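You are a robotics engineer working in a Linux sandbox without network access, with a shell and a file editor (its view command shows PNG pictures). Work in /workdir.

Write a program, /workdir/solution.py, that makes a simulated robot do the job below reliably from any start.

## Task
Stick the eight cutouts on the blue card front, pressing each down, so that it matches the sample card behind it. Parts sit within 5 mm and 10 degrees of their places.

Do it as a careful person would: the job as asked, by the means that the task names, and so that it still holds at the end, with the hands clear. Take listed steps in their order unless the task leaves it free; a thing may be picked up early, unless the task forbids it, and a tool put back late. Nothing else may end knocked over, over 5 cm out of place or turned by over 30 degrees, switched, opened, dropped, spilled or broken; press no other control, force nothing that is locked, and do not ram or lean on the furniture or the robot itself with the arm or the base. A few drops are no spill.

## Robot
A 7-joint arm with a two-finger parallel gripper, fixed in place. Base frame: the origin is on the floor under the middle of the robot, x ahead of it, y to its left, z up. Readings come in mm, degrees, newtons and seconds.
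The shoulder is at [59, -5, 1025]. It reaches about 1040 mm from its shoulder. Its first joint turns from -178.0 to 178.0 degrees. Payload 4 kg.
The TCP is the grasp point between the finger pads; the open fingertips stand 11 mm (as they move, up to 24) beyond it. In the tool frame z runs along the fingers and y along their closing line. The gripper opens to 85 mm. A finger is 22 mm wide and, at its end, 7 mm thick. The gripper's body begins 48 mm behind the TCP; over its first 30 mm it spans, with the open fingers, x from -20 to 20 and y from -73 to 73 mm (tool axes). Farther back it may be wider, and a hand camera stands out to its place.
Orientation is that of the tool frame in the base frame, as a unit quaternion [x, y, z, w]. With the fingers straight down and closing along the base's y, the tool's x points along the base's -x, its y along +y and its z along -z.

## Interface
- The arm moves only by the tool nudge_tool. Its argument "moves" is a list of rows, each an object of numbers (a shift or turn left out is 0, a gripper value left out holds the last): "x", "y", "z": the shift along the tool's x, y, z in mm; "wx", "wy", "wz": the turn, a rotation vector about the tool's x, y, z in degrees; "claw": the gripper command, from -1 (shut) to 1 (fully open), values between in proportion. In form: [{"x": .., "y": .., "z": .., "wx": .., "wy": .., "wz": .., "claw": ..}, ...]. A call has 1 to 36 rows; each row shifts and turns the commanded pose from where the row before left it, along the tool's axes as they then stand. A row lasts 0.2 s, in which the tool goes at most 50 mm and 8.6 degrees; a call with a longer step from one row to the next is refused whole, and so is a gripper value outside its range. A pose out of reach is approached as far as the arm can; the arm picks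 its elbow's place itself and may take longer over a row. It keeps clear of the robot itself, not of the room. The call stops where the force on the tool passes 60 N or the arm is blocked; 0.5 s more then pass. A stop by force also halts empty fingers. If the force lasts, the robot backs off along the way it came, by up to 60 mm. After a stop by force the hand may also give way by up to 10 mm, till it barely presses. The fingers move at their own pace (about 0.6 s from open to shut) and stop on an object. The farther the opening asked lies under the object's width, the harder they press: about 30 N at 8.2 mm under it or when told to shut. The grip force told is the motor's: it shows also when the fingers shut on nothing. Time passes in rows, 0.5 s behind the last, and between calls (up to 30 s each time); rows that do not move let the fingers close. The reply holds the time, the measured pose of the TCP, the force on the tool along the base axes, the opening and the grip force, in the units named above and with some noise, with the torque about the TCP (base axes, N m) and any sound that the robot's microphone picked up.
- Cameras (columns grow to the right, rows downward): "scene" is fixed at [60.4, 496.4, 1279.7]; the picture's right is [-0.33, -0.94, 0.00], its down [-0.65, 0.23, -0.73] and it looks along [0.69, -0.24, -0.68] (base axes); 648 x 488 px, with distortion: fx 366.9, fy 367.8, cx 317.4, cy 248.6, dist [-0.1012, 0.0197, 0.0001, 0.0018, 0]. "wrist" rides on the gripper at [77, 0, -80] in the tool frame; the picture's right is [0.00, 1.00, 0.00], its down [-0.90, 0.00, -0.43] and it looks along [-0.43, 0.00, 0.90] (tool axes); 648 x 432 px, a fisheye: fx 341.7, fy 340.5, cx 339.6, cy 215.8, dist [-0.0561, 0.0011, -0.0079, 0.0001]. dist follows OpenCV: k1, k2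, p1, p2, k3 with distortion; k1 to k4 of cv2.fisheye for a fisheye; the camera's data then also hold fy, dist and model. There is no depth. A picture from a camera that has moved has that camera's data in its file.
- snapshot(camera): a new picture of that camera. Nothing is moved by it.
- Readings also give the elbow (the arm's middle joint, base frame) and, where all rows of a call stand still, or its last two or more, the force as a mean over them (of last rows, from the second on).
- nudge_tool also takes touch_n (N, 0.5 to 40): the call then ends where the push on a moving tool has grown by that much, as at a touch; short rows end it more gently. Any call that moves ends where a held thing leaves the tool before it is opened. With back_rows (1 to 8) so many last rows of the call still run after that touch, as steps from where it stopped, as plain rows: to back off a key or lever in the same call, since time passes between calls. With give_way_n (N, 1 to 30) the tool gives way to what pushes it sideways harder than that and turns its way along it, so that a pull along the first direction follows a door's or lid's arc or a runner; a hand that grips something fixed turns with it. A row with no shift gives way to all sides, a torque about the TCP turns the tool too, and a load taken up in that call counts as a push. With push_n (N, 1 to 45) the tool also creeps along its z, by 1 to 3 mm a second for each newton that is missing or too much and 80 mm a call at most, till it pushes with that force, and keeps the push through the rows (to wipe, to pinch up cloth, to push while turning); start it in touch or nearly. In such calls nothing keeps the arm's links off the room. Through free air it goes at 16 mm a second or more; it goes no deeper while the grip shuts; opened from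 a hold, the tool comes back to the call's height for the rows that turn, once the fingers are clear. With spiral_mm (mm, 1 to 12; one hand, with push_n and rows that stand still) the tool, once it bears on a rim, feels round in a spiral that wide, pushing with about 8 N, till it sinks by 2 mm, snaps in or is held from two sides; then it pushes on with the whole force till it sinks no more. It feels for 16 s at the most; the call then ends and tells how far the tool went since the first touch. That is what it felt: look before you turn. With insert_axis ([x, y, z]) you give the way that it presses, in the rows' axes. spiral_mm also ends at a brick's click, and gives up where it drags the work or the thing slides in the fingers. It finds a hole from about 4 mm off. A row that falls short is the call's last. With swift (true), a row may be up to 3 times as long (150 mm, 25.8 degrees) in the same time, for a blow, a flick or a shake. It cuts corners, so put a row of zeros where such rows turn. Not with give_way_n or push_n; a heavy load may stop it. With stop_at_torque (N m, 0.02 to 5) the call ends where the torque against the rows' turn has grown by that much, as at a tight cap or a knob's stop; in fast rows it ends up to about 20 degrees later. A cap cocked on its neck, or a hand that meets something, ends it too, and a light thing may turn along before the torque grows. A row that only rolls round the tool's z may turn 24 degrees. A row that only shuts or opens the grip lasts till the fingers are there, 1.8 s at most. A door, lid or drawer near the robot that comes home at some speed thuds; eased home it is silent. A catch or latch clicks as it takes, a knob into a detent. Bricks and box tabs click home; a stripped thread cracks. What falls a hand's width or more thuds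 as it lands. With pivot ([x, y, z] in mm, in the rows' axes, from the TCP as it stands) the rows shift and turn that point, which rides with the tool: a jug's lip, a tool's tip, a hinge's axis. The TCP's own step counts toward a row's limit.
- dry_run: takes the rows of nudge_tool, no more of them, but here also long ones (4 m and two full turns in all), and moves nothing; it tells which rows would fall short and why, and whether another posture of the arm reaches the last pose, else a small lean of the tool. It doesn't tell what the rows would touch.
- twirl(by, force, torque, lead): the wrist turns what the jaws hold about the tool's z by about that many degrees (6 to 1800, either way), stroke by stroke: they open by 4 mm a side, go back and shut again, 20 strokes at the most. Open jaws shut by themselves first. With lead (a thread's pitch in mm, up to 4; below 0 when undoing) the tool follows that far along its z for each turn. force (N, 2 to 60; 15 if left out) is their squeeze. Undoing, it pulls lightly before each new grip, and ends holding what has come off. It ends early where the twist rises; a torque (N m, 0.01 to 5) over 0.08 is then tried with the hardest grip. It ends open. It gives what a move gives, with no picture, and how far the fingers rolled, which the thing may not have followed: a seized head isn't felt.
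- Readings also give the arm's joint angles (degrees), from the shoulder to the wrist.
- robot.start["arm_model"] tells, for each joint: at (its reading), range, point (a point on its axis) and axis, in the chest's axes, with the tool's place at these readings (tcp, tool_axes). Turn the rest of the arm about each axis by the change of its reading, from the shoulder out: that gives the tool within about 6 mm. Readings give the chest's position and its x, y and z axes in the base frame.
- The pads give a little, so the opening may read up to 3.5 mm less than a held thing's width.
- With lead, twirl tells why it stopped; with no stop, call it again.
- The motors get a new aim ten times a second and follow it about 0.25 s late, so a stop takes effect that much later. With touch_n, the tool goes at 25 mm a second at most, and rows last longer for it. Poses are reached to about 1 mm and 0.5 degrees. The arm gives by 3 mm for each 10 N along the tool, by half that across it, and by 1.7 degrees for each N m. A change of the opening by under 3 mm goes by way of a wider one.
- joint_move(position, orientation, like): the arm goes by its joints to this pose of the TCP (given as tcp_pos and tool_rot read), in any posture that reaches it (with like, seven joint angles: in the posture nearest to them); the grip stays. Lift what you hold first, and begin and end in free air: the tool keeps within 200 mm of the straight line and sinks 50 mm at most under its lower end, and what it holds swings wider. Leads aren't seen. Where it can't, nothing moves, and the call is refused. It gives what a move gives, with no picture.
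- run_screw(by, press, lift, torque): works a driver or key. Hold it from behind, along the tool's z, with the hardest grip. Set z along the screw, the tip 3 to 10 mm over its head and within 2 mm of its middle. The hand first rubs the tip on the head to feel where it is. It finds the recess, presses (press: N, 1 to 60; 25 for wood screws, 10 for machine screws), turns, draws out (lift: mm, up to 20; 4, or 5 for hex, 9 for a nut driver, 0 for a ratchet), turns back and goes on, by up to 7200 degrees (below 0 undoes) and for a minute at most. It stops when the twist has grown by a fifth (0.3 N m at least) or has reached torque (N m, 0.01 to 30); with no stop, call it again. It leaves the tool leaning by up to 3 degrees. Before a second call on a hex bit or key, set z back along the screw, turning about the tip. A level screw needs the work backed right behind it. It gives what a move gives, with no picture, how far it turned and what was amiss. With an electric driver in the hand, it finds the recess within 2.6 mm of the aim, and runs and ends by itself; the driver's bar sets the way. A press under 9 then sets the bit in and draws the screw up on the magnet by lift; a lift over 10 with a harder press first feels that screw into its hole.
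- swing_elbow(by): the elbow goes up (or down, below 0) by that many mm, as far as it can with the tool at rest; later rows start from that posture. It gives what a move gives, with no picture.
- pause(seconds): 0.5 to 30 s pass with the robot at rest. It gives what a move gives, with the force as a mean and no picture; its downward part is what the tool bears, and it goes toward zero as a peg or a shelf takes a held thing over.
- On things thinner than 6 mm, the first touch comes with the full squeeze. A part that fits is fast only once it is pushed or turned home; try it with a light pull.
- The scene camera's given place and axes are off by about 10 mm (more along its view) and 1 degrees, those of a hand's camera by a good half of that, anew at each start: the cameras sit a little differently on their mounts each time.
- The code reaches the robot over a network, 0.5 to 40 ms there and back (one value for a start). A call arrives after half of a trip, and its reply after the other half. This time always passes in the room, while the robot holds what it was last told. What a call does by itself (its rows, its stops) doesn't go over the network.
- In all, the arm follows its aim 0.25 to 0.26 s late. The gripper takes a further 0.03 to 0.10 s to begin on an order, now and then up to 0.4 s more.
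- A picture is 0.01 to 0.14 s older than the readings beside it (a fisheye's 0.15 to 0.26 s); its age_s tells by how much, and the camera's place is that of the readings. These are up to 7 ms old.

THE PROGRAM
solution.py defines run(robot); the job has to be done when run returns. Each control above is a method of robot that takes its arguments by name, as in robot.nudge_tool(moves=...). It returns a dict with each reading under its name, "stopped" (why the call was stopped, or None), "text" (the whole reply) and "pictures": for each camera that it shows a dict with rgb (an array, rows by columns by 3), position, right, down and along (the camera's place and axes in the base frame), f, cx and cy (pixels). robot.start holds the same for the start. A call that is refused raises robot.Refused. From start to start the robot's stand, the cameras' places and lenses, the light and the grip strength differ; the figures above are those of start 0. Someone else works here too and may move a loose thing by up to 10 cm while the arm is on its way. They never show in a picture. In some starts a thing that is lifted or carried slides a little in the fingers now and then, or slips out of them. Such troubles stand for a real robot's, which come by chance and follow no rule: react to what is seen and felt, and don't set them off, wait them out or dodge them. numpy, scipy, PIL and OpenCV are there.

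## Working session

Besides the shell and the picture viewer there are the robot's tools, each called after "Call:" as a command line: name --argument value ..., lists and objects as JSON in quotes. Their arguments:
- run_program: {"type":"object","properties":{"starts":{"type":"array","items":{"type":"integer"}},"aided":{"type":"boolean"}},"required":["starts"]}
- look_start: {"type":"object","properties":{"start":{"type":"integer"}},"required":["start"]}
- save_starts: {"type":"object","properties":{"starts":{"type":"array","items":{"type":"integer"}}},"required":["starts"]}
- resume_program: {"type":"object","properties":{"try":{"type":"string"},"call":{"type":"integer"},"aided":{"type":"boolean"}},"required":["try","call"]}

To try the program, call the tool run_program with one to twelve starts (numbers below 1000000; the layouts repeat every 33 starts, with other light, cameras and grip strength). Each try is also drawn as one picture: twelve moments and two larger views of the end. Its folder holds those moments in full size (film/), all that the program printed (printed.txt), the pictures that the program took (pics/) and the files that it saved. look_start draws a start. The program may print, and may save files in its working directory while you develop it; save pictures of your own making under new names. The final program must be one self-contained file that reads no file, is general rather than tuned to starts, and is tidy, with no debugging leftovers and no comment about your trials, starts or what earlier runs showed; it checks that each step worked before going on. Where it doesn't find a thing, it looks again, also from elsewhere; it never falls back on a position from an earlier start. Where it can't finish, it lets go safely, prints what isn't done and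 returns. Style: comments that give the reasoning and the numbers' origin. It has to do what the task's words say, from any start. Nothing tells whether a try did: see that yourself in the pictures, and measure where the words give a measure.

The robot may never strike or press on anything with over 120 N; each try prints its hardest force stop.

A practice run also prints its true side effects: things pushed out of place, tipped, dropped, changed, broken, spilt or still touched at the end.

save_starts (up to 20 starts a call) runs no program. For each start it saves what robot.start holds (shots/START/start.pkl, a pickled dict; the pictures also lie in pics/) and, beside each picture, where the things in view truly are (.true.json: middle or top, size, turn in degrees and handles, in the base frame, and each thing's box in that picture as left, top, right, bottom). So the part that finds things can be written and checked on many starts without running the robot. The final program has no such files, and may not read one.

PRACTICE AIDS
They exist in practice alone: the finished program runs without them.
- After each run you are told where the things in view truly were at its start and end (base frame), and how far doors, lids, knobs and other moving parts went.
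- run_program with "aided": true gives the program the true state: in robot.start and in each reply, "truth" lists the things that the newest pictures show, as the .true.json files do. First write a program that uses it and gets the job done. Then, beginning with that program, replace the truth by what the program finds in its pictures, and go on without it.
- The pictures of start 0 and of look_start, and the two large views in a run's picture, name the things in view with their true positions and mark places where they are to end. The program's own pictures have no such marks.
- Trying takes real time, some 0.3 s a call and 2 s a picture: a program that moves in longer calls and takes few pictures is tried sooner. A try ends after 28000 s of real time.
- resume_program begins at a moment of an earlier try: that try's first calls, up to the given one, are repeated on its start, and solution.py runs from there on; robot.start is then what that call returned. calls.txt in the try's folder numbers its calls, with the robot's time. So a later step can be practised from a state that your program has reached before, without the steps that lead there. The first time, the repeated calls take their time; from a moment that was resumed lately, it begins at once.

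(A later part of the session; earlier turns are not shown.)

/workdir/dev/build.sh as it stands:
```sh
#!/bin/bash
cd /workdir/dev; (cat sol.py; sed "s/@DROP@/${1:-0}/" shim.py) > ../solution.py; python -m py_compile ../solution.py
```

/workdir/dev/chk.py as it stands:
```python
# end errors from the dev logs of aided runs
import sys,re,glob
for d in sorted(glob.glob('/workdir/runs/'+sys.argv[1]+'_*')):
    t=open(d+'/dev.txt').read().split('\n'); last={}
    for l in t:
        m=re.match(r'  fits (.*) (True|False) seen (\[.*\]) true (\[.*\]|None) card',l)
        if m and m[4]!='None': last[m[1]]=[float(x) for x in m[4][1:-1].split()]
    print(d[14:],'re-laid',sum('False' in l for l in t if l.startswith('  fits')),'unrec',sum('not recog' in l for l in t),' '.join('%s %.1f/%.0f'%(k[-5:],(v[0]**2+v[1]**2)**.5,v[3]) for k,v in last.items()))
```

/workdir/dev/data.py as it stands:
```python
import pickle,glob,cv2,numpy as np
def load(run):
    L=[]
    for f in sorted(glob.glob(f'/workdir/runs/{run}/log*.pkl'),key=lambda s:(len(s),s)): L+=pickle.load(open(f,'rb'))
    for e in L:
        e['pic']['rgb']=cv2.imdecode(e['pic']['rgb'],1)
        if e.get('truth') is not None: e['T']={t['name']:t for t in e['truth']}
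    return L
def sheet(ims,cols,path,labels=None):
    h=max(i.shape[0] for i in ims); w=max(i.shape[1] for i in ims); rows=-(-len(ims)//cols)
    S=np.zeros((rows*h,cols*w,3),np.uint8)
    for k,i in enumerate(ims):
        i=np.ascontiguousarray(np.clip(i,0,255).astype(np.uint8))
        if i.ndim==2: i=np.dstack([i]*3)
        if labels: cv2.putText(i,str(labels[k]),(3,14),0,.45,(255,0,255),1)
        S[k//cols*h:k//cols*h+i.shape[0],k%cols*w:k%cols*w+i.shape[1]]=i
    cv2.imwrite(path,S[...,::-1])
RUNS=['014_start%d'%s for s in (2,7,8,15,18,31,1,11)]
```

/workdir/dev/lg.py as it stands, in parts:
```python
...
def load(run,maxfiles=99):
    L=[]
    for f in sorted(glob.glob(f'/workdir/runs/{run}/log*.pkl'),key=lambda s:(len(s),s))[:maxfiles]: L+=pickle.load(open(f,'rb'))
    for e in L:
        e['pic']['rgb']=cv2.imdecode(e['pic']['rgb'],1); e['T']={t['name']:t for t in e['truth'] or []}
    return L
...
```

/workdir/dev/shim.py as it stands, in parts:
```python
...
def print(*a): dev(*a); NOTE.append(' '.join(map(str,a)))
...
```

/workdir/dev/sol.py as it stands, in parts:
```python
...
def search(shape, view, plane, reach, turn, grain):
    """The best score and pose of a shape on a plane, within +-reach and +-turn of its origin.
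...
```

```bash
cd /workdir; cat > dev/scan.py <<'E'
import re,glob,sys,numpy as np
from collections import Counter,defaultdict
C=Counter(); Z=defaultdict(list); E=defaultdict(list); X=[]
def vec(s): return [float(x) for x in s.split()]
for f in sorted(glob.glob('/workdir/runs/0*/dev.txt')):
    run=f.split('/')[-2]
    if run[:3]<sys.argv[1]: continue
    t=open(f).read().split('\n'); name=''; lost=False; prev=''; pressed=False
    for i,l in enumerate(t):
        m=re.search(r'measure (.*) err \[(.*?)\]',l)
        if m:
            name=m[1]; lost=False; e=vec(m[2])
            if np.hypot(*e[:2])>2.5 or abs(e[2])>1.5 or abs((e[3]+90)%180-90)>5: X.append((run,'measure',name,e,l[l.index('tilt'):][:16]))
        if 'slipped' in l: lost=True
        m=re.match(r'  not recognised (.*?) (\d+) log (\d+) guess off \[(.*)\] tilt (\S+)',l)
        if m:
            v=vec(m[4])
            if np.hypot(*v[:2])<15: X.append((run,'unrec',m[1],m[2],m[3],v,m[5]))
        if l.startswith('Trying') and 'slipped' not in l or l.startswith('Starting') or 'SHORT' in l: C[run,l[:70]]+=1
        if l.startswith('felt') and i>4: C[run,'felt again']+=1
        m=re.match(r'  touch 8 (\S+) \[(.*?)\]',l)
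        if m and ('hand:' in prev or 'held' in prev): Z[name].append(vec(m[2])[2])
        m=re.match(r'  fits (.*) (True|False) seen \[(.*)\] true \[(.*)\] card',l)
        if m:
            s,tr=vec(m[3]),vec(m[4]); a=(s[3]-tr[3]+90)%180-90
            if np.hypot(*s[:2])<10: E[m[1]].append([np.hypot(s[0]-tr[0],s[1]-tr[1]),abs(a)])
            if m[2]=='False' and not lost: X.append((run,'relay',m[1],tr,prev[:30]))
        prev=l
for k,v in C.items(): print(k,v)
for k in Z: print(k,'set-down z',np.percentile(Z[k],[0,50,100]).round(1),'seen-true max',np.max(E[k],0).round(1),'95%',np.percentile(E[k],95,axis=0).round(1))
for x in X:
    if x[0] not in('043_start70','040_start66','044_start79') and not x[0].startswith(('037','039')): print(x)
E
python dev/scan.py 037
```

```text
('039_start55', 'felt again') 1
('039_start57', 'Trying the turtle body again: the fingers did not close on it.') 2
('039_start57', 'felt again') 23
('039_start57', 'Trying the turtle body again: a finger met something beside it.') 4
('039_start61', 'felt again') 2
('040_start63', 'felt again') 2
('040_start64', 'felt again') 1
('040_start64', 'Trying the wave again: two views of it disagree.') 1
('040_start65', 'Trying the sand bank again: the fingers did not close on it.') 1
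('040_start65', 'felt again') 1
('040_start65', 'Trying the seashell again: a finger met something beside it.') 5
('040_start66', 'Trying the seaweed again: a finger met something beside it.') 58
('040_start66', 'felt again') 19
('040_start66', 'Trying the seaweed again: the fingers did not close on it.') 1
('043_start70', 'Trying the wave again: two views of it disagree.') 1
('043_start70', 'felt again') 8
('044_start70', 'Trying the seaweed again: the fingers did not close on it.') 1
('044_start79', 'Trying the seaweed again: the fingers did not close on it.') 1
sand bank set-down z [-0.8  0.1  2.7] seen-true max [1.7 0.7] 95% [0.9 0.6]
wave set-down z [-0.6  0.3  4.5] seen-true max [39.4  0.7] 95% [38.5  0.6]
turtle body set-down z [-5.   0.4  7.4] seen-true max [1.4 0.8] 95% [1.  0.5]
seaweed set-down z [-0.7  0.   4.7] seen-true max [2.4 0.7] 95% [0.9 0.6]
fish set-down z [-1.6  1.5  7.9] seen-true max [2.2 0.7] 95% [1.9 0.6]
turtle shell set-down z [-1.   0.1  2.4] seen-true max [1.2 1.4] 95% [0.9 0.9]
greeting set-down z [-1.1  0.1  3.4] seen-true max [2.2 2.4] 95% [1.2 2. ]
seashell set-down z [-1.1  0.   4.4] seen-true max [1.2 5.9] 95% [0.9 2.5]
('040_start62', 'measure', 'turtle shell', [0.5, -0.3, -3.4, 1.6], 'tilt 4 true 12 a')
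('040_start62', 'relay', 'turtle shell', [-3.6, -0.4, 0.0, -1.7], '  touch 8 True [ 0.9 -1.   1.4')
('040_start63', 'measure', 'wave', [-38.5, 0.5, 0.2, -0.4], 'tilt 0 true 0 at')
('040_start63', 'measure', 'wave', [-39.1, 0.5, -0.7, -0.1], 'tilt 0 true 0 at')
('040_start63', 'measure', 'wave', [-39.0, 0.4, 0.4, -0.5], 'tilt 1 true 0 at')
('040_start64', 'measure', 'wave', [-38.5, 0.1, 0.1, 0.3], 'tilt 1 true 0 at')
('040_start64', 'measure', 'wave', [-39.9, 0.4, 1.6, -0.2], 'tilt 2 true 0 at')
('040_start64', 'relay', 'wave', [2.9, -1.1, -0.1, -0.4], '  touch 8 True [-0.5 -0.9  2.5')
('040_start64', 'relay', 'greeting', [1.3, 2.8, -0.1, 1.9], '  touch 8 True [ 0.1 -1.   3.3')
('040_start65', 'measure', 'wave', [-39.3, 1.3, -0.2, -0.3], 'tilt 1 true 0 at')
('040_start65', 'relay', 'wave', [41.9, 0.5, 1.2, -0.4], '  touch 8 True [ 0.2  0.3 -0.1')
('040_start65', 'measure', 'wave', [-39.8, -0.4, -0.6, 0.2], 'tilt 1 true 0 at')
('040_start65', 'relay', 'wave', [41.9, 0.9, 1.2, -0.3], '  touch 8 True [-0.1  0.1  0.8')
('040_start65', 'measure', 'wave', [-39.5, -0.3, -0.8, -0.0], 'tilt 1 true 0 at')
('040_start65', 'measure', 'wave', [-39.2, 0.2, -0.2, 0.1], 'tilt 1 true 0 at')
('040_start65', 'measure', 'turtle shell', [-0.4, -0.4, -2.7, -0.4], 'tilt 4 true 10 a')
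('040_start65', 'relay', 'seashell', [18.0, 17.0, -1.9, 4.2], 'Trying the seashell again: a f')
('040_start65', 'relay', 'seashell', [17.6, 17.2, -1.9, 4.1], 'Trying the seashell again: a f')
('040_start65', 'relay', 'seashell', [17.9, 17.1, -1.9, 4.1], 'Trying the seashell again: a f')
('040_start65', 'relay', 'seashell', [17.4, 17.7, -1.9, 4.1], 'Trying the seashell again: a f')
('040_start65', 'relay', 'seashell', [17.1, 17.7, -1.9, 4.1], 'Trying the seashell again: a f')
('040_start65', 'relay', 'seashell', [-0.0, -3.4, 0.1, 2.4], '  touch 8 True [-0.1  0.4  3.7')
('040_start67', 'measure', 'turtle shell', [0.5, 0.0, -1.8, 0.4], 'tilt 4 true 9 at')
('043_start68', 'measure', 'turtle shell', [-0.2, -0.8, -3.0, 0.6], 'tilt 3 true 9 at')
('043_start68', 'measure', 'seashell', [-0.3, 0.2, -0.2, 5.5], 'tilt 1 true 0 at')
('043_start68', 'measure', 'seashell', [-0.1, 0.2, -0.1, 5.2], 'tilt 1 true 0 at')
('043_start69', 'measure', 'turtle shell', [0.6, -0.8, -2.3, 1.4], 'tilt 4 true 9 at')
('043_start69', 'relay', 'turtle shell', [-2.7, 0.8, -0.2, -0.6], '  touch 8 True [ 0.7  0.7 -0.3')
('043_start71', 'measure', 'turtle shell', [-0.3, -0.5, -2.8, 0.1], 'tilt 3 true 9 at')
('043_start72', 'measure', 'turtle body', [0.3, -0.6, -1.8, -0.7], 'tilt 7 true 9 at')
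('044_start70', 'relay', 'seashell', [1.3, 4.7, -0.2, 1.3], '  touch 8 True [ 0.7 -0.1  4.4')
('044_start74', 'relay', 'wave', [-2.5, -2.4, 0.1, -0.5], '  touch 8 True [-0.4 -0.3  1.6')
('044_start74', 'measure', 'turtle shell', [0.4, -0.6, -2.7, 0.7], 'tilt 4 true 9 at')
('044_start74', 'relay', 'turtle shell', [-3.4, 0.6, 0.1, -0.7], '  touch 8 True [-0.   0.5 -0.2')
('044_start75', 'unrec', 'greeting', '20', '78', [1.1, 0.1, -0.0, 179.9], '0')
('044_start76', 'measure', 'turtle shell', [-0.6, -0.7, -3.1, -0.6], 'tilt 5 true 12 a')
('044_start76', 'measure', 'greeting', [-0.2, -1.2, 3.6, -179.5], 'tilt 20 true 0 a')
('044_start76', 'relay', 'greeting', [2.2, -0.0, 0.0, -179.2], '  touch 8 True [ 0.2 -0.9  3.4')
('044_start76', 'measure', 'greeting', [-0.4, 2.2, 4.4, 179.6], 'tilt 36 true 0 a')
('044_start76', 'unrec', 'greeting', '20', '78', [-0.6, 1.8, 4.6, -179.7], '0')
('044_start77', 'relay', 'seashell', [-3.4, -0.6, -0.1, 1.1], '  touch 8 True [-1.5  1.9  0.2')
```

```bash
cd /workdir; grep -A32 -m1 "measure greeting" runs/044_start76/dev.txt | cut -c1-170; cd dev; python - <<'E'
from lg import *
import glob
ims=[]
L=[]
fs=sorted(glob.glob('/workdir/runs/044_start76/log*.pkl'))
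L=pickle.load(open(fs[2],'rb'))
for i in (73,74,76,77,78,79):
    e=L[i-60]; im=cv2.imdecode(e['pic']['rgb'],1)[...,::-1].copy(); cv2.putText(im,f"{i} c{e['call']} {e['tag'][-30:]}",(5,20),0,.6,(255,255,255),2); ims.append(im)
cv2.imwrite('/workdir/dev/o.png',np.vstack([np.hstack(ims[:3]),np.hstack(ims[3:])]))
E
```

```text
633s call 356 log 69 measure greeting err [ -0.5   0.1  -0.  179.9] tilt 0 true 0 at [-214.9   99.5   11.   179.9]
  grip [0. 0. 0.] [-225.1    0.     0. ] gap 6 width 18.0
  touch 0 False [ 0.5 -0.   0.4] F [-0.4, 0.5, 0.6]
  held 17.8
Trying the greeting again: it slipped out of the fingers.
  not recognised greeting 15 log 70 guess off [ 108.2  -86.2    8.  -179. ] tilt 0
  not recognised greeting 15 log 70 guess off [ 108.2  -86.2    8.  -179. ] tilt 0
674s call 374 log 74 measure greeting err [  -0.2   -1.2    3.6 -179.5] tilt 20 true 0 at [-185.3   77.7    7.7  179.3]
  grip [-16.   0.   0.] [-225.5    0.     0. ] gap 6 width 19.0
  touch 0 False [-0.4  0.8  0.7] F [-0.1, -0.2, -0.2]
  held 18.0
  hand: seen [-3.  -0.5 -0.3 -0.3] true [  0.3   0.3  -3.8 179.3] 0 cardz [749.0, 751.0]
  touch 8 True [ 0.2 -0.9  3.4] F [0.3, 0.0, 0.6]
  fits greeting False seen [ 2.5 -0.4  0.   0.3] true [   2.2   -0.     0.  -179.2] card [509.3 325.5] -44.9
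715s call 394 log 77 measure greeting err [ -0.4   2.2   4.4 179.6] tilt 36 true 0 at [ -37.2  -43.5   16.5 -179.5]
  grip [ 0.  0. 90.] [-135.4    0.     0. ] gap 6 width 61.8
  touch 0 False [ 0.8 -0.1  0.4] F [-0.3, -0.1, -0.2]
  held 62.4
  not recognised greeting 20 log 78 guess off [  -0.6    1.8    4.6 -179.7] tilt 0
  touch 8 True [-0.6 -0.2  4.6] F [-0.2, -0.2, 1.3]
  fits greeting True seen [-0.1  2.5  0.   0.1] true [  0.2   2.3   0.  179.8] card [509.5 325.7] -44.8
  touch 8 True [0.5 0.3 0.1] F [-0.6, 0.0, 0.7]
  push 12.4 [-3.2, -3.3, 12.4] 786.5
  fits greeting True seen [-0.1  2.5  0.   0.1] true [  0.2   2.7   0.  179.9] card [509.8 325.8] -45.0
775s call 427 log 82 measure seashell err [-0.7  0.2 -0.  -1. ] tilt 1 true 0 at [214.3 109.2  11.   -1.1]
  grip [  0.   0. -90.] [-136.    3.    0.] gap 6 width 20.3
  touch 0 False [ 0.3 -0.3 -0.4] F [-1.3, -0.8, 0.5]
  held 19.9
Trying the seashell again: it slipped out of the fingers.
  not recognised seashell 15 log 83 guess off [-77.  -65.8   1.   -4. ] tilt 0
  not recognised seashell 15 log 83 guess off [-77.  -65.8   1.   -4. ] tilt 0
813s call 445 log 87 measure seashell err [ 0.3  0.4 -0.  -0.7] tilt 1 true 0 at [214.8 110.5  11.    2.2]
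  grip [  0.   0. -90.] [-132.7    3.     0. ] gap 6 width 20.3
```

View /workdir/dev/o.png

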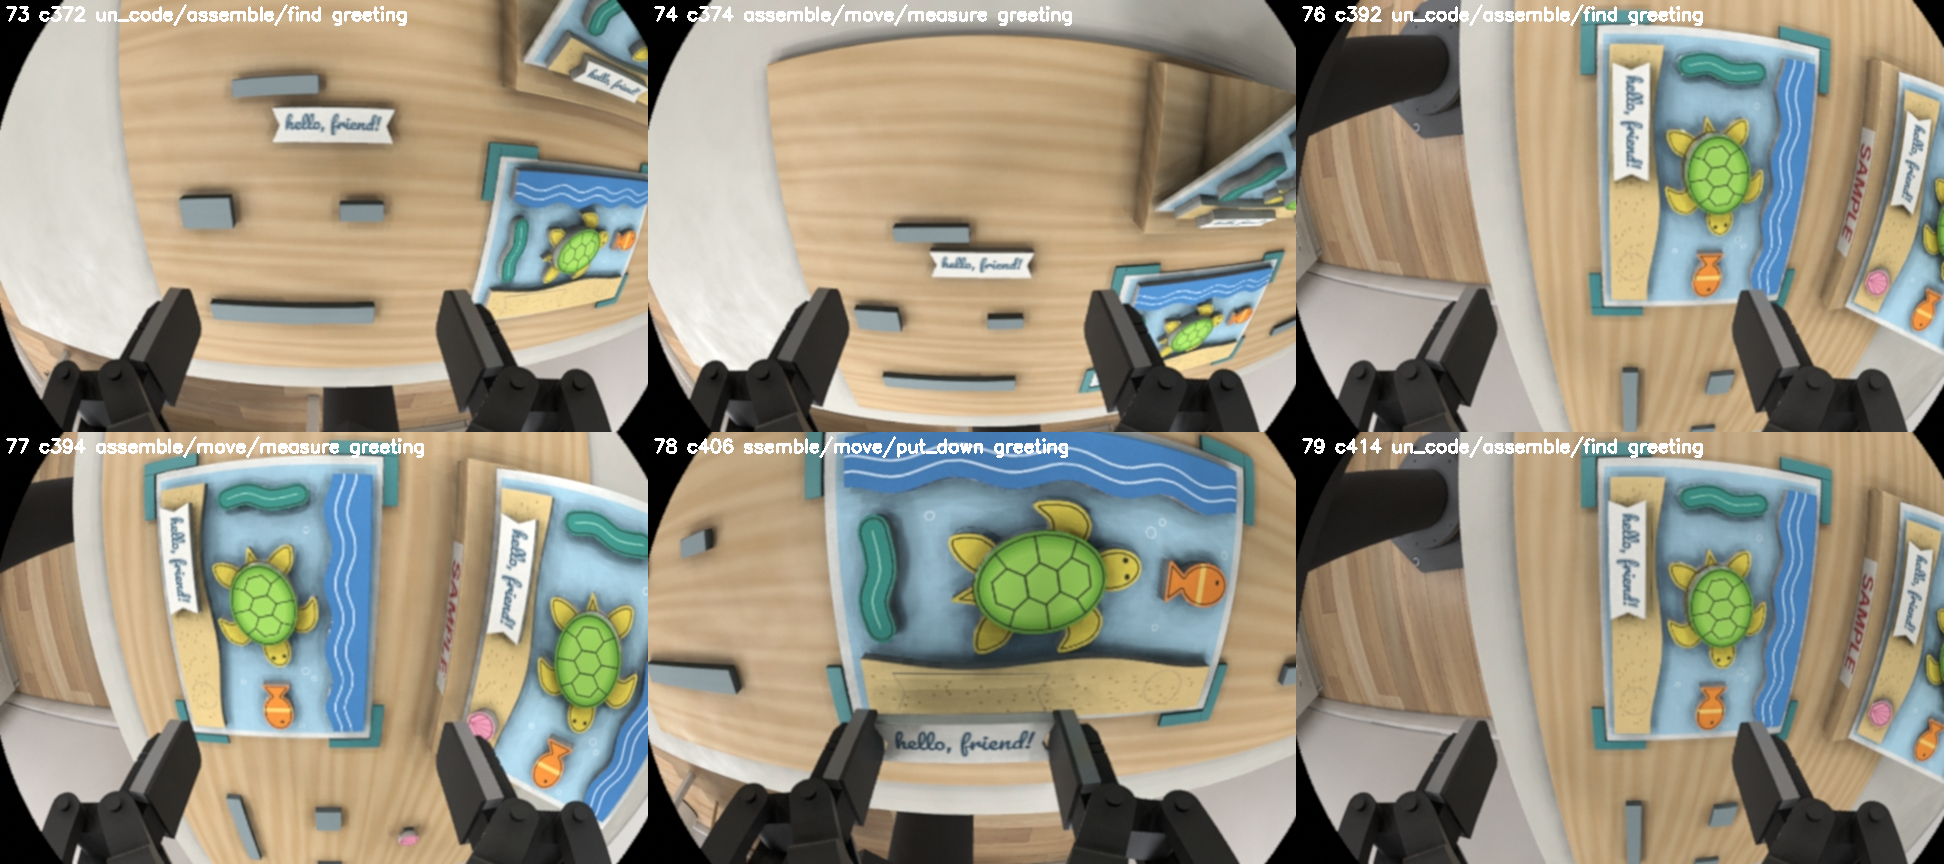

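```bash
cd /workdir/dev; cp sol.py sol_v6.py; ./build.sh 1
```

```text
(no output)
```

Call:
run_program --starts '[79,80,81,82,83,84,85,88]' --aided true

```text
start 79: the program ran to its end; ended at 1183 s after 648 calls; force stops 0; side effects: none; picture: runs/046_start79/film.png
truly, at the start (base frame, mm): sand bank cutout middle [431.0, 339.0, 759.0], turned -45.0 degrees; wave cutout middle [735.0, 35.0, 759.0], turned -45.0 degrees; turtle body cutout middle [774.0, 110.0, 759.0], turned -45.0 degrees; seaweed cutout middle [838.0, 46.0, 759.0], turned -45.0 degrees; fish cutout middle [516.0, 361.0, 759.0], turned -45.0 degrees; turtle shell cutout middle [453.0, 424.0, 759.0], turned -45.0 degrees; greeting cutout middle [534.0, 442.0, 759.0], turned -45.0 degrees; seashell cutout middle [845.0, 145.0, 759.0], turned -45.0 degrees; blue card front middle [615.0, 219.0, 750.0], turned -45.0 degrees
truly, at the end (base frame, mm): sand bank cutout middle [587.0, 190.0, 757.0], turned -52.0 degrees; wave cutout middle [656.0, 246.0, 757.0], turned -51.0 degrees; turtle body cutout middle [620.0, 223.0, 757.0], turned -32.0 degrees; seaweed cutout middle [578.0, 272.0, 757.0], turned -52.0 degrees; fish cutout middle [661.0, 173.0, 757.0], turned -51.0 degrees; turtle shell cutout middle [614.0, 227.0, 763.0], turned -33.0 degrees; greeting cutout middle [563.0, 216.0, 763.0], turned -52.0 degrees; seashell cutout middle [619.0, 149.0, 763.0], turned -53.0 degrees; blue card front middle [621.0, 217.0, 753.0], turned -51.0 degrees; card project board middle [651.0, 255.0, 748.0], turned -45.0 degrees; sample card middle [725.0, 329.0, 807.0], turned -45.0 degrees
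Trying the greeting again: a finger met something beside it. x2; Trying the seashell again: two views of it disagree.; Trying the seashell again: a finger met something beside it.; All eight cutouts are pressed down in their places.
cpu 147 pictures 116 fmax 14

start 80: the program ran to its end; ended at 949 s after 508 calls; force stops 0; side effects: none; picture: runs/046_start80/film.png
truly, at the start (base frame, mm): sand bank cutout middle [396.0, 445.0, 759.0], turned -45.0 degrees; wave cutout middle [700.0, 141.0, 759.0], turned -45.0 degrees; turtle body cutout middle [739.0, 216.0, 759.0], turned -45.0 degrees; seaweed cutout middle [802.0, 152.0, 759.0], turned -45.0 degrees; fish cutout middle [480.0, 467.0, 759.0], turned -45.0 degrees; turtle shell cutout middle [417.0, 530.0, 759.0], turned -45.0 degrees; greeting cutout middle [499.0, 548.0, 759.0], turned -45.0 degrees; seashell cutout middle [809.0, 251.0, 759.0], turned -45.0 degrees; blue card front middle [580.0, 325.0, 750.0], turned -45.0 degrees; card project board middle [615.0, 361.0, 748.0], turned -45.0 degrees
truly, at the end (base frame, mm): sand bank cutout middle [551.0, 294.0, 754.0], turned -45.0 degrees; wave cutout middle [614.0, 358.0, 754.0], turned -45.0 degrees; turtle body cutout middle [580.0, 330.0, 754.0], turned -33.0 degrees; seaweed cutout middle [533.0, 374.0, 754.0], turned -45.0 degrees; fish cutout middle [627.0, 285.0, 754.0], turned -46.0 degrees; turtle shell cutout middle [577.0, 332.0, 760.0], turned -34.0 degrees; greeting cutout middle [524.0, 317.0, 760.0], turned -45.0 degrees; seashell cutout middle [587.0, 256.0, 760.0], turned -45.0 degrees; blue card front middle [581.0, 326.0, 750.0], turned -45.0 degrees; card project board middle [616.0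, 361.0, 748.0], turned -45.0 degrees; sample card middle [690.0, 435.0, 807.0], turned -45.0 degrees
All eight cutouts are pressed down in their places.
cpu 115 pictures 91 fmax 15

start 81: the program ran to its end; ended at 990 s after 535 calls; force stops 0; side effects: none; picture: runs/046_start81/film.png
truly, at the start (base frame, mm): sand bank cutout middle [396.0, 375.0, 759.0], turned -45.0 degrees; wave cutout middle [700.0, 71.0, 759.0], turned -45.0 degrees; turtle body cutout middle [739.0, 145.0, 759.0], turned -45.0 degrees; seaweed cutout middle [802.0, 81.0, 759.0], turned -45.0 degrees; fish cutout middle [480.0, 396.0, 759.0], turned -45.0 degrees; turtle shell cutout middle [417.0, 460.0, 759.0], turned -45.0 degrees; greeting cutout middle [499.0, 477.0, 759.0], turned -45.0 degrees; seashell cutout middle [809.0, 180.0, 759.0], turned -45.0 degrees; blue card front middle [580.0, 255.0, 750.0], turned -45.0 degrees; card project board middle [615.0, 290.0, 748.0], turned -45.0 degrees; sample card middle [689.0, 364.0, 807.0], turned -45.0 degrees
truly, at the end (base frame, mm): sand bank cutout middle [550.0, 225.0, 754.0], turned -45.0 degrees; wave cutout middle [613.0, 289.0, 754.0], turned -45.0 degrees; turtle body cutout middle [580.0, 260.0, 754.0], turned -33.0 degrees; seaweed cutout middle [533.0, 304.0, 754.0], turned -45.0 degrees; fish cutout middle [626.0, 216.0, 754.0], turned -45.0 degrees; turtle shell cutout middle [575.0, 264.0, 760.0], turned -33.0 degrees; greeting cutout middle [524.0, 248.0, 760.0], turned -45.0 degrees; seashell cutout middle [586.0, 188.0, 760.0], turned -45.0 degrees; blue card front middle [581.0, 255.0, 750.0], turned -45.0 degrees; card project board middle [616.0, 290.0, 748.0], turned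 -45.0 degrees; sample card middle [690.0, 364.0, 807.0], turned -45.0 degrees
Trying the turtle body again: the fingers did not close on it.;    STOP 398 stopped in row 3: the held thing left the tool; the commanded pose is ; All eight cutouts are pressed down in their places.
cpu 114 pictures 95 fmax 14

start 82: the program ran to its end; ended at 966 s after 522 calls; force stops 0; side effects: none; picture: runs/046_start82/film.png
truly, at the start (base frame, mm): sand bank cutout middle [361.0, 410.0, 759.0], turned -45.0 degrees; wave cutout middle [665.0, 106.0, 759.0], turned -45.0 degrees; turtle body cutout middle [703.0, 181.0, 759.0], turned -45.0 degrees; seaweed cutout middle [767.0, 116.0, 759.0], turned -45.0 degrees; fish cutout middle [445.0, 432.0, 759.0], turned -45.0 degrees; turtle shell cutout middle [382.0, 495.0, 759.0], turned -45.0 degrees; greeting cutout middle [463.0, 513.0, 759.0], turned -45.0 degrees; seashell cutout middle [774.0, 215.0, 759.0], turned -45.0 degrees; blue card front middle [544.0, 290.0, 750.0], turned -45.0 degrees
truly, at the end (base frame, mm): sand bank cutout middle [514.0, 259.0, 754.0], turned -45.0 degrees; wave cutout middle [578.0, 322.0, 754.0], turned -45.0 degrees; turtle body cutout middle [546.0, 296.0, 754.0], turned -32.0 degrees; seaweed cutout middle [498.0, 340.0, 754.0], turned -47.0 degrees; fish cutout middle [591.0, 252.0, 754.0], turned -45.0 degrees; turtle shell cutout middle [541.0, 297.0, 760.0], turned -34.0 degrees; greeting cutout middle [490.0, 283.0, 760.0], turned -45.0 degrees; seashell cutout middle [551.0, 221.0, 760.0], turned -45.0 degrees; blue card front middle [546.0, 290.0, 750.0], turned -45.0 degrees; card project board middle [580.0, 326.0, 748.0], turned -45.0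 degrees; sample card middle [654.0, 399.0, 807.0], turned -45.0 degrees
All eight cutouts are pressed down in their places.
cpu 116 pictures 94 fmax 14

start 83: the program ran to its end; ended at 1015 s after 535 calls; force stops 0; side effects: none; picture: runs/046_start83/film.png
truly, at the start (base frame, mm): sand bank cutout middle [361.0, 339.0, 759.0], turned -45.0 degrees; wave cutout middle [665.0, 35.0, 759.0], turned -45.0 degrees; turtle body cutout middle [703.0, 110.0, 759.0], turned -45.0 degrees; seaweed cutout middle [767.0, 46.0, 759.0], turned -45.0 degrees; fish cutout middle [445.0, 361.0, 759.0], turned -45.0 degrees; turtle shell cutout middle [382.0, 424.0, 759.0], turned -45.0 degrees; greeting cutout middle [463.0, 442.0, 759.0], turned -45.0 degrees; seashell cutout middle [774.0, 145.0, 759.0], turned -45.0 degrees; blue card front middle [544.0, 219.0, 750.0], turned -45.0 degrees; card project board middle [580.0, 255.0, 748.0], turned -45.0 degrees
truly, at the end (base frame, mm): sand bank cutout middle [515.0, 188.0, 754.0], turned -45.0 degrees; wave cutout middle [577.0, 251.0, 754.0], turned -46.0 degrees; turtle body cutout middle [545.0, 222.0, 754.0], turned -33.0 degrees; seaweed cutout middle [498.0, 268.0, 754.0], turned -44.0 degrees; fish cutout middle [591.0, 179.0, 754.0], turned -45.0 degrees; turtle shell cutout middle [541.0, 228.0, 760.0], turned -33.0 degrees; greeting cutout middle [491.0, 211.0, 760.0], turned -45.0 degrees; seashell cutout middle [550.0, 151.0, 760.0], turned -45.0 degrees; blue card front middle [546.0, 219.0, 750.0], turned -45.0 degrees; card project board middle [580.0, 255.0, 748.0], turned -45.0 degrees; sample card middle [654.0, 329.0, 807.0], turned -45.0 degrees
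Trying the seashell again: the fingers did not close on it.; All eight cutouts are pressed down in their places.
cpu 138 pictures 98 fmax 15

start 84: the program ran to its end; ended at 935 s after 510 calls; force stops 0; side effects: none; picture: runs/046_start84/film.png
truly, at the start (base frame, mm): sand bank cutout middle [325.0, 445.0, 759.0], turned -45.0 degrees; wave cutout middle [629.0, 141.0, 759.0], turned -45.0 degrees; turtle body cutout middle [668.0, 216.0, 759.0], turned -45.0 degrees; seaweed cutout middle [731.0, 152.0, 759.0], turned -45.0 degrees; fish cutout middle [410.0, 467.0, 759.0], turned -45.0 degrees; turtle shell cutout middle [346.0, 530.0, 759.0], turned -45.0 degrees; greeting cutout middle [428.0, 548.0, 759.0], turned -45.0 degrees; seashell cutout middle [739.0, 251.0, 759.0], turned -45.0 degrees; blue card front middle [509.0, 325.0, 750.0], turned -45.0 degrees; card project board middle [544.0, 361.0, 748.0], turned -45.0 degrees; sample card middle [618.0, 434.0, 807.0], turned -45.0 degrees
truly, at the end (base frame, mm): sand bank cutout middle [479.0, 295.0, 754.0], turned -45.0 degrees; wave cutout middle [542.0, 359.0, 754.0], turned -45.0 degrees; turtle body cutout middle [508.0, 331.0, 754.0], turned -33.0 degrees; seaweed cutout middle [461.0, 376.0, 754.0], turned -47.0 degrees; fish cutout middle [554.0, 288.0, 754.0], turned -45.0 degrees; turtle shell cutout middle [505.0, 333.0, 760.0], turned -33.0 degrees; greeting cutout middle [451.0, 319.0, 760.0], turned -45.0 degrees; seashell cutout middle [515.0, 257.0, 760.0], turned -45.0 degrees; blue card front middle [510.0, 326.0, 750.0], turned -45.0 degrees; card project board middle [545.0, 361.0, 748.0], turned -45.0 degrees; sample card middle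 [619.0, 435.0, 807.0], turned -45.0 degrees
All eight cutouts are pressed down in their places.
cpu 106 pictures 90 fmax 14

start 85: the program ran to its end; ended at 918 s after 497 calls; force stops 0; side effects: none; picture: runs/046_start85/film.png
truly, at the start (base frame, mm): sand bank cutout middle [290.0, 481.0, 759.0], turned -45.0 degrees; wave cutout middle [594.0, 177.0, 759.0], turned -45.0 degrees; turtle body cutout middle [632.0, 251.0, 759.0], turned -45.0 degrees; seaweed cutout middle [696.0, 187.0, 759.0], turned -45.0 degrees; fish cutout middle [374.0, 502.0, 759.0], turned -45.0 degrees; turtle shell cutout middle [311.0, 566.0, 759.0], turned -45.0 degrees; greeting cutout middle [392.0, 583.0, 759.0], turned -45.0 degrees; seashell cutout middle [703.0, 286.0, 759.0], turned -45.0 degrees; blue card front middle [474.0, 361.0, 750.0], turned -45.0 degrees
truly, at the end (base frame, mm): sand bank cutout middle [444.0, 331.0, 754.0], turned -45.0 degrees; wave cutout middle [506.0, 395.0, 754.0], turned -45.0 degrees; turtle body cutout middle [474.0, 368.0, 754.0], turned -33.0 degrees; seaweed cutout middle [425.0, 411.0, 754.0], turned -45.0 degrees; fish cutout middle [520.0, 324.0, 754.0], turned -42.0 degrees; turtle shell cutout middle [470.0, 370.0, 760.0], turned -34.0 degrees; greeting cutout middle [418.0, 353.0, 760.0], turned -45.0 degrees; seashell cutout middle [479.0, 293.0, 760.0], turned -44.0 degrees; blue card front middle [474.0, 362.0, 750.0], turned -45.0 degrees; card project board middle [510.0, 396.0, 748.0], turned -45.0 degrees; sample card middle [583.0, 470.0, 807.0], turned -45.0 degrees
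   STOP 402 stopped in row 10: the held thing left the tool; the commanded pose is; All eight cutouts are pressed down in their places.
cpu 106 pictures 87 fmax 15

start 88: the program ran to its end; ended at 3018 s after 1531 calls; force stops 0; side effects: none; picture: runs/046_start88/film.png
truly, at the start (base frame, mm): sand bank cutout middle [396.0, 445.0, 759.0], turned -45.0 degrees; wave cutout middle [700.0, 141.0, 759.0], turned -45.0 degrees; turtle body cutout middle [739.0, 216.0, 759.0], turned -45.0 degrees; seaweed cutout middle [802.0, 152.0, 759.0], turned -45.0 degrees; fish cutout middle [480.0, 467.0, 759.0], turned -45.0 degrees; turtle shell cutout middle [417.0, 530.0, 759.0], turned -45.0 degrees; greeting cutout middle [499.0, 548.0, 759.0], turned -45.0 degrees; seashell cutout middle [809.0, 251.0, 759.0], turned -45.0 degrees; blue card front middle [580.0, 325.0, 750.0], turned -45.0 degrees; card project board middle [615.0, 361.0, 748.0], turned -45.0 degrees; sample card middle [689.0, 434.0, 807.0], turned -45.0 degrees
truly, at the end (base frame, mm): sand bank cutout middle [551.0, 296.0, 754.0], turned -45.0 degrees; wave cutout middle [614.0, 360.0, 754.0], turned -45.0 degrees; turtle body cutout middle [583.0, 335.0, 754.0], turned -29.0 degrees; seaweed cutout middle [535.0, 375.0, 754.0], turned -45.0 degrees; fish cutout middle [626.0, 289.0, 754.0], turned -45.0 degrees; turtle shell cutout middle [578.0, 334.0, 760.0], turned -33.0 degrees; greeting cutout middle [529.0, 323.0, 760.0], turned -46.0 degrees; seashell cutout middle [588.0, 261.0, 760.0], turned -46.0 degrees; blue card front middle [582.0, 326.0, 750.0], turned -45.0 degrees; card project board middle [617.0, 362.0, 748.0], turned -45.0 degrees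; sample card middle [691.0, 436.0, 807.0], turned -45.0 degrees; turtle project board middle [742.0, 488.0, 571.0], turned -45.0 degrees
Going on with the others: the sand bank would not stay in its place. x2; Stopped: not in place: sand bank, turtle body, greeting. Not done: sand bank.
cpu 537 pictures 189 fmax 14
```

```bash
cd /workdir; python dev/scan.py 046; python dev/picks.py 046 | head -20; python dev/chk.py 046
```

```text
('046_start79', 'felt again') 1
('046_start79', 'Trying the greeting again: a finger met something beside it.') 2
('046_start79', 'Trying the seashell again: two views of it disagree.') 1
('046_start79', 'Trying the seashell again: a finger met something beside it.') 1
('046_start81', 'Trying the turtle body again: the fingers did not close on it.') 1
('046_start83', 'Trying the seashell again: the fingers did not close on it.') 1
('046_start88', 'felt again') 18
seaweed set-down z [-0.7 -0.2  0.7] seen-true max [1.1 1. ] 95% [1.  0.5]
sand bank set-down z [-0.7  0.5  2.3] seen-true max [1.3 0.7] 95% [0.9 0.6]
wave set-down z [-0.7  0.   4.2] seen-true max [1.1 0.7] 95% [1.  0.6]
turtle body set-down z [-0.1  0.8  6.8] seen-true max [1.1 0.6] 95% [0.9 0.6]
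fish set-down z [-0.6  0.4  4.5] seen-true max [1.  0.5] 95% [0.8 0.5]
turtle shell set-down z [-0.4  1.1  5.1] seen-true max [5.  6.4] 95% [1.  1.2]
greeting set-down z [-0.4  0.3  6.3] seen-true max [1.3 1.2] 95% [0.9 0.5]
seashell set-down z [-3.6  0.1  3.5] seen-true max [1. 4.] 95% [0.9 3.7]
('046_start79', 'relay', 'fish', [-3.8, 0.0, 0.1, 0.0], '  touch 8 True [-0.7  0.5  3.2')
('046_start79', 'measure', 'turtle shell', [0.7, -0.8, -2.5, 1.8], 'tilt 4 true 10 a')
('046_start79', 'relay', 'turtle shell', [-3.5, 0.1, 0.1, -1.7], '  touch 8 True [-0.2 -0.1  1.3')
('046_start79', 'unrec', 'seashell', '20', '98', [2.7, -0.3, -0.7, 1.9], '0')
('046_start79', 'relay', 'seashell', [15.6, 19.2, -3.0, -1.4], 'Trying the seashell again: a f')
('046_start79', 'relay', 'seashell', [-0.2, -3.1, -0.0, -1.3], '  touch 8 True [0.1 0.1 3.5] F')
('046_start79', 'measure', 'seashell', [1.3, 0.0, -3.4, 1.5], 'tilt 1 true 0 at')
('046_start79', 'relay', 'seashell', [-1.7, 2.7, -0.0, -2.3], '  touch 8 True [-0.3  0.9 -3.6')
('046_start80', 'measure', 'turtle body', [-0.0, -0.0, -1.6, -1.0], 'tilt 6 true 8 at')
('046_start81', 'measure', 'turtle shell', [0.3, -1.1, -3.0, -0.4], 'tilt 6 true 12 a')
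('046_start83', 'measure', 'greeting', [-0.4, -0.5, -1.6, 179.0], 'tilt 8 true 12 a')
('046_start88', 'measure', 'turtle body', [0.2, -0.3, -1.8, -0.3], 'tilt 6 true 8 at')
('046_start88', 'measure', 'greeting', [-0.3, -0.7, 1.8, 0.2], 'tilt 1 true 0 at')
('046_start88', 'relay', 'sand bank', [1.2, -3.3, 0.3, 0.6], '  fits seaweed True seen [1.2 ')
('046_start88', 'relay', 'wave', [0.8, 7.1, 0.3, -0.8], '  fits sand bank False seen [ ')
('046_start88', 'relay', 'sand bank', [1.5, -4.1, 0.3, 0.8], '  fits seashell True seen [0.7')
('046_start88', 'relay', 'sand bank', [38.5, -0.6, 1.0, -0.3], '  touch 8 True [ 0.1 -0.5  1.8')
('046_start88', 'relay', 'sand bank', [38.1, 0.4, 0.9, -0.2], '  touch 8 True [ 0.1 -0.4  1.9')
('046_start88', 'relay', 'sand bank', [39.0, 1.4, 1.1, -0.0], '  touch 8 True [0.5 0.3 1.5] F')
('046_start88', 'relay', 'wave', [0.8, 5.3, -0.0, -0.8], 'Going on with the others: the ')
('046_start88', 'relay', 'turtle shell', [-0.8, 5.4, -0.0, 3.4], '  fits fish True seen [-1.6  0')
('046_start88', 'relay', 'greeting', [-1.6, 6.4, -0.0, -1.2], '  fits turtle shell False seen')
('046_start88', 'relay', 'sand bank', [-6.8, 0.3, 0.2, -0.3], '  touch 8 True [-0.6  0.   0.3')
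('046_start88', 'relay', 'turtle shell', [-0.6, 5.4, 0.1, 3.3], 'Going on with the others: the ')
('046_start88', 'relay', 'turtle body', [-0.8, 4.5, 0.1, 3.7], '  fits wave True seen [-0.9  0')
('046_start88', 'relay', 'greeting', [-0.9, 6.6, 0.1, -1.1], '  fits turtle shell True seen ')
('fish', 0, 0) 13 dw mean -0.5 sd 0.1 []
('greeting', 0, 0) 15 dw mean -0.0 sd 0.1 []
('sand bank', 0, 0) 36 dw mean -0.1 sd 0.2 []
('seashell', 0, 0) 1 dw mean -0.8 sd 0.0 []
('seashell', 0, 18) 1 dw mean -0.4 sd 0.0 []
('seashell', 0, 24) 1 dw mean -0.5 sd 0.0 []
('seashell', 90, 0) 8 dw mean -0.3 sd 0.1 [('POP', '', '046_start83')]
('seashell', 90, 6) 4 dw mean -0.4 sd 0.1 []
('seashell', 90, 12) 1 dw mean -0.3 sd 0.0 []
('seashell', 90, 18) 3 dw mean -0.3 sd 0.2 []
('seaweed', 0, 0) 9 dw mean -0.2 sd 0.1 []
('seaweed', 0, 12) 1 dw mean -0.2 sd 0.0 []
('seaweed', 0, 18) 6 dw mean -0.1 sd 0.1 []
('turtle body', 90, 0) 11 dw mean -0.3 sd 0.1 []
('turtle shell', 0, 0) 14 dw mean -0.4 sd 0.2 []
('wave', 0, 0) 16 dw mean 0.3 sd 0.2 []
[(0, 18), ('-0.2', '', '046_start79'), ('-0.1', '(1,0,t1)', '046_start79'), ('+0.1', '', '046_start80'), ('+0.1', '(1,-0,t0)', '046_start80'), ('-0.2', '', '046_start88'), ('-0.2', '(1,-0,t0)', '046_start88'), (0, 12), ('-0.2', '', '046_start81')]
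046_start79 re-laid 6 unrec 13 aweed 1.6/-0  bank 0.6/-1 wave 0.9/0  body 1.6/7 fish 0.1/0 shell 4.0/6 eting 1.0/180 shell 1.4/-4
046_start80 re-laid 1 unrec 14 aweed 0.4/0  bank 1.3/0 wave 0.4/-0  body 0.8/0 fish 1.7/-1 shell 0.9/-1 eting 0.6/-180 shell 1.8/-3
046_start81 re-laid 3 unrec 14 aweed 1.3/-0  bank 1.6/-0 wave 2.0/-0  body 1.0/-0 fish 0.7/0 shell 2.8/-0 eting 2.0/180 shell 2.2/3
046_start82 re-laid 1 unrec 14 aweed 1.7/-2  bank 0.7/-0 wave 0.9/-0  body 1.4/1 fish 1.0/0 shell 0.4/-2 eting 1.7/180 shell 0.6/1
046_start83 re-laid 1 unrec 16 aweed 0.9/1  bank 0.8/0 wave 1.1/-1  body 1.8/-0 fish 1.2/0 shell 1.7/-0 eting 2.6/-180 shell 0.7/-0
046_start84 re-laid 2 unrec 14 aweed 1.6/-2  bank 0.6/-0 wave 0.2/-0  body 0.8/-0 fish 0.7/-0 shell 0.6/-1 eting 1.9/-0 shell 1.1/0
046_start85 re-laid 2 unrec 12 aweed 1.9/0  bank 0.5/0 wave 1.2/-0  body 1.2/-0 fish 1.2/3 shell 0.8/-1 eting 0.9/0 shell 0.4/2
046_start88 re-laid 13 unrec 14 aweed 1.5/-0  bank 0.5/-0 wave 1.3/-0  body 4.6/4 fish 2.2/0 shell 1.0/-1 eting 6.7/-1 shell 3.9/-1
```

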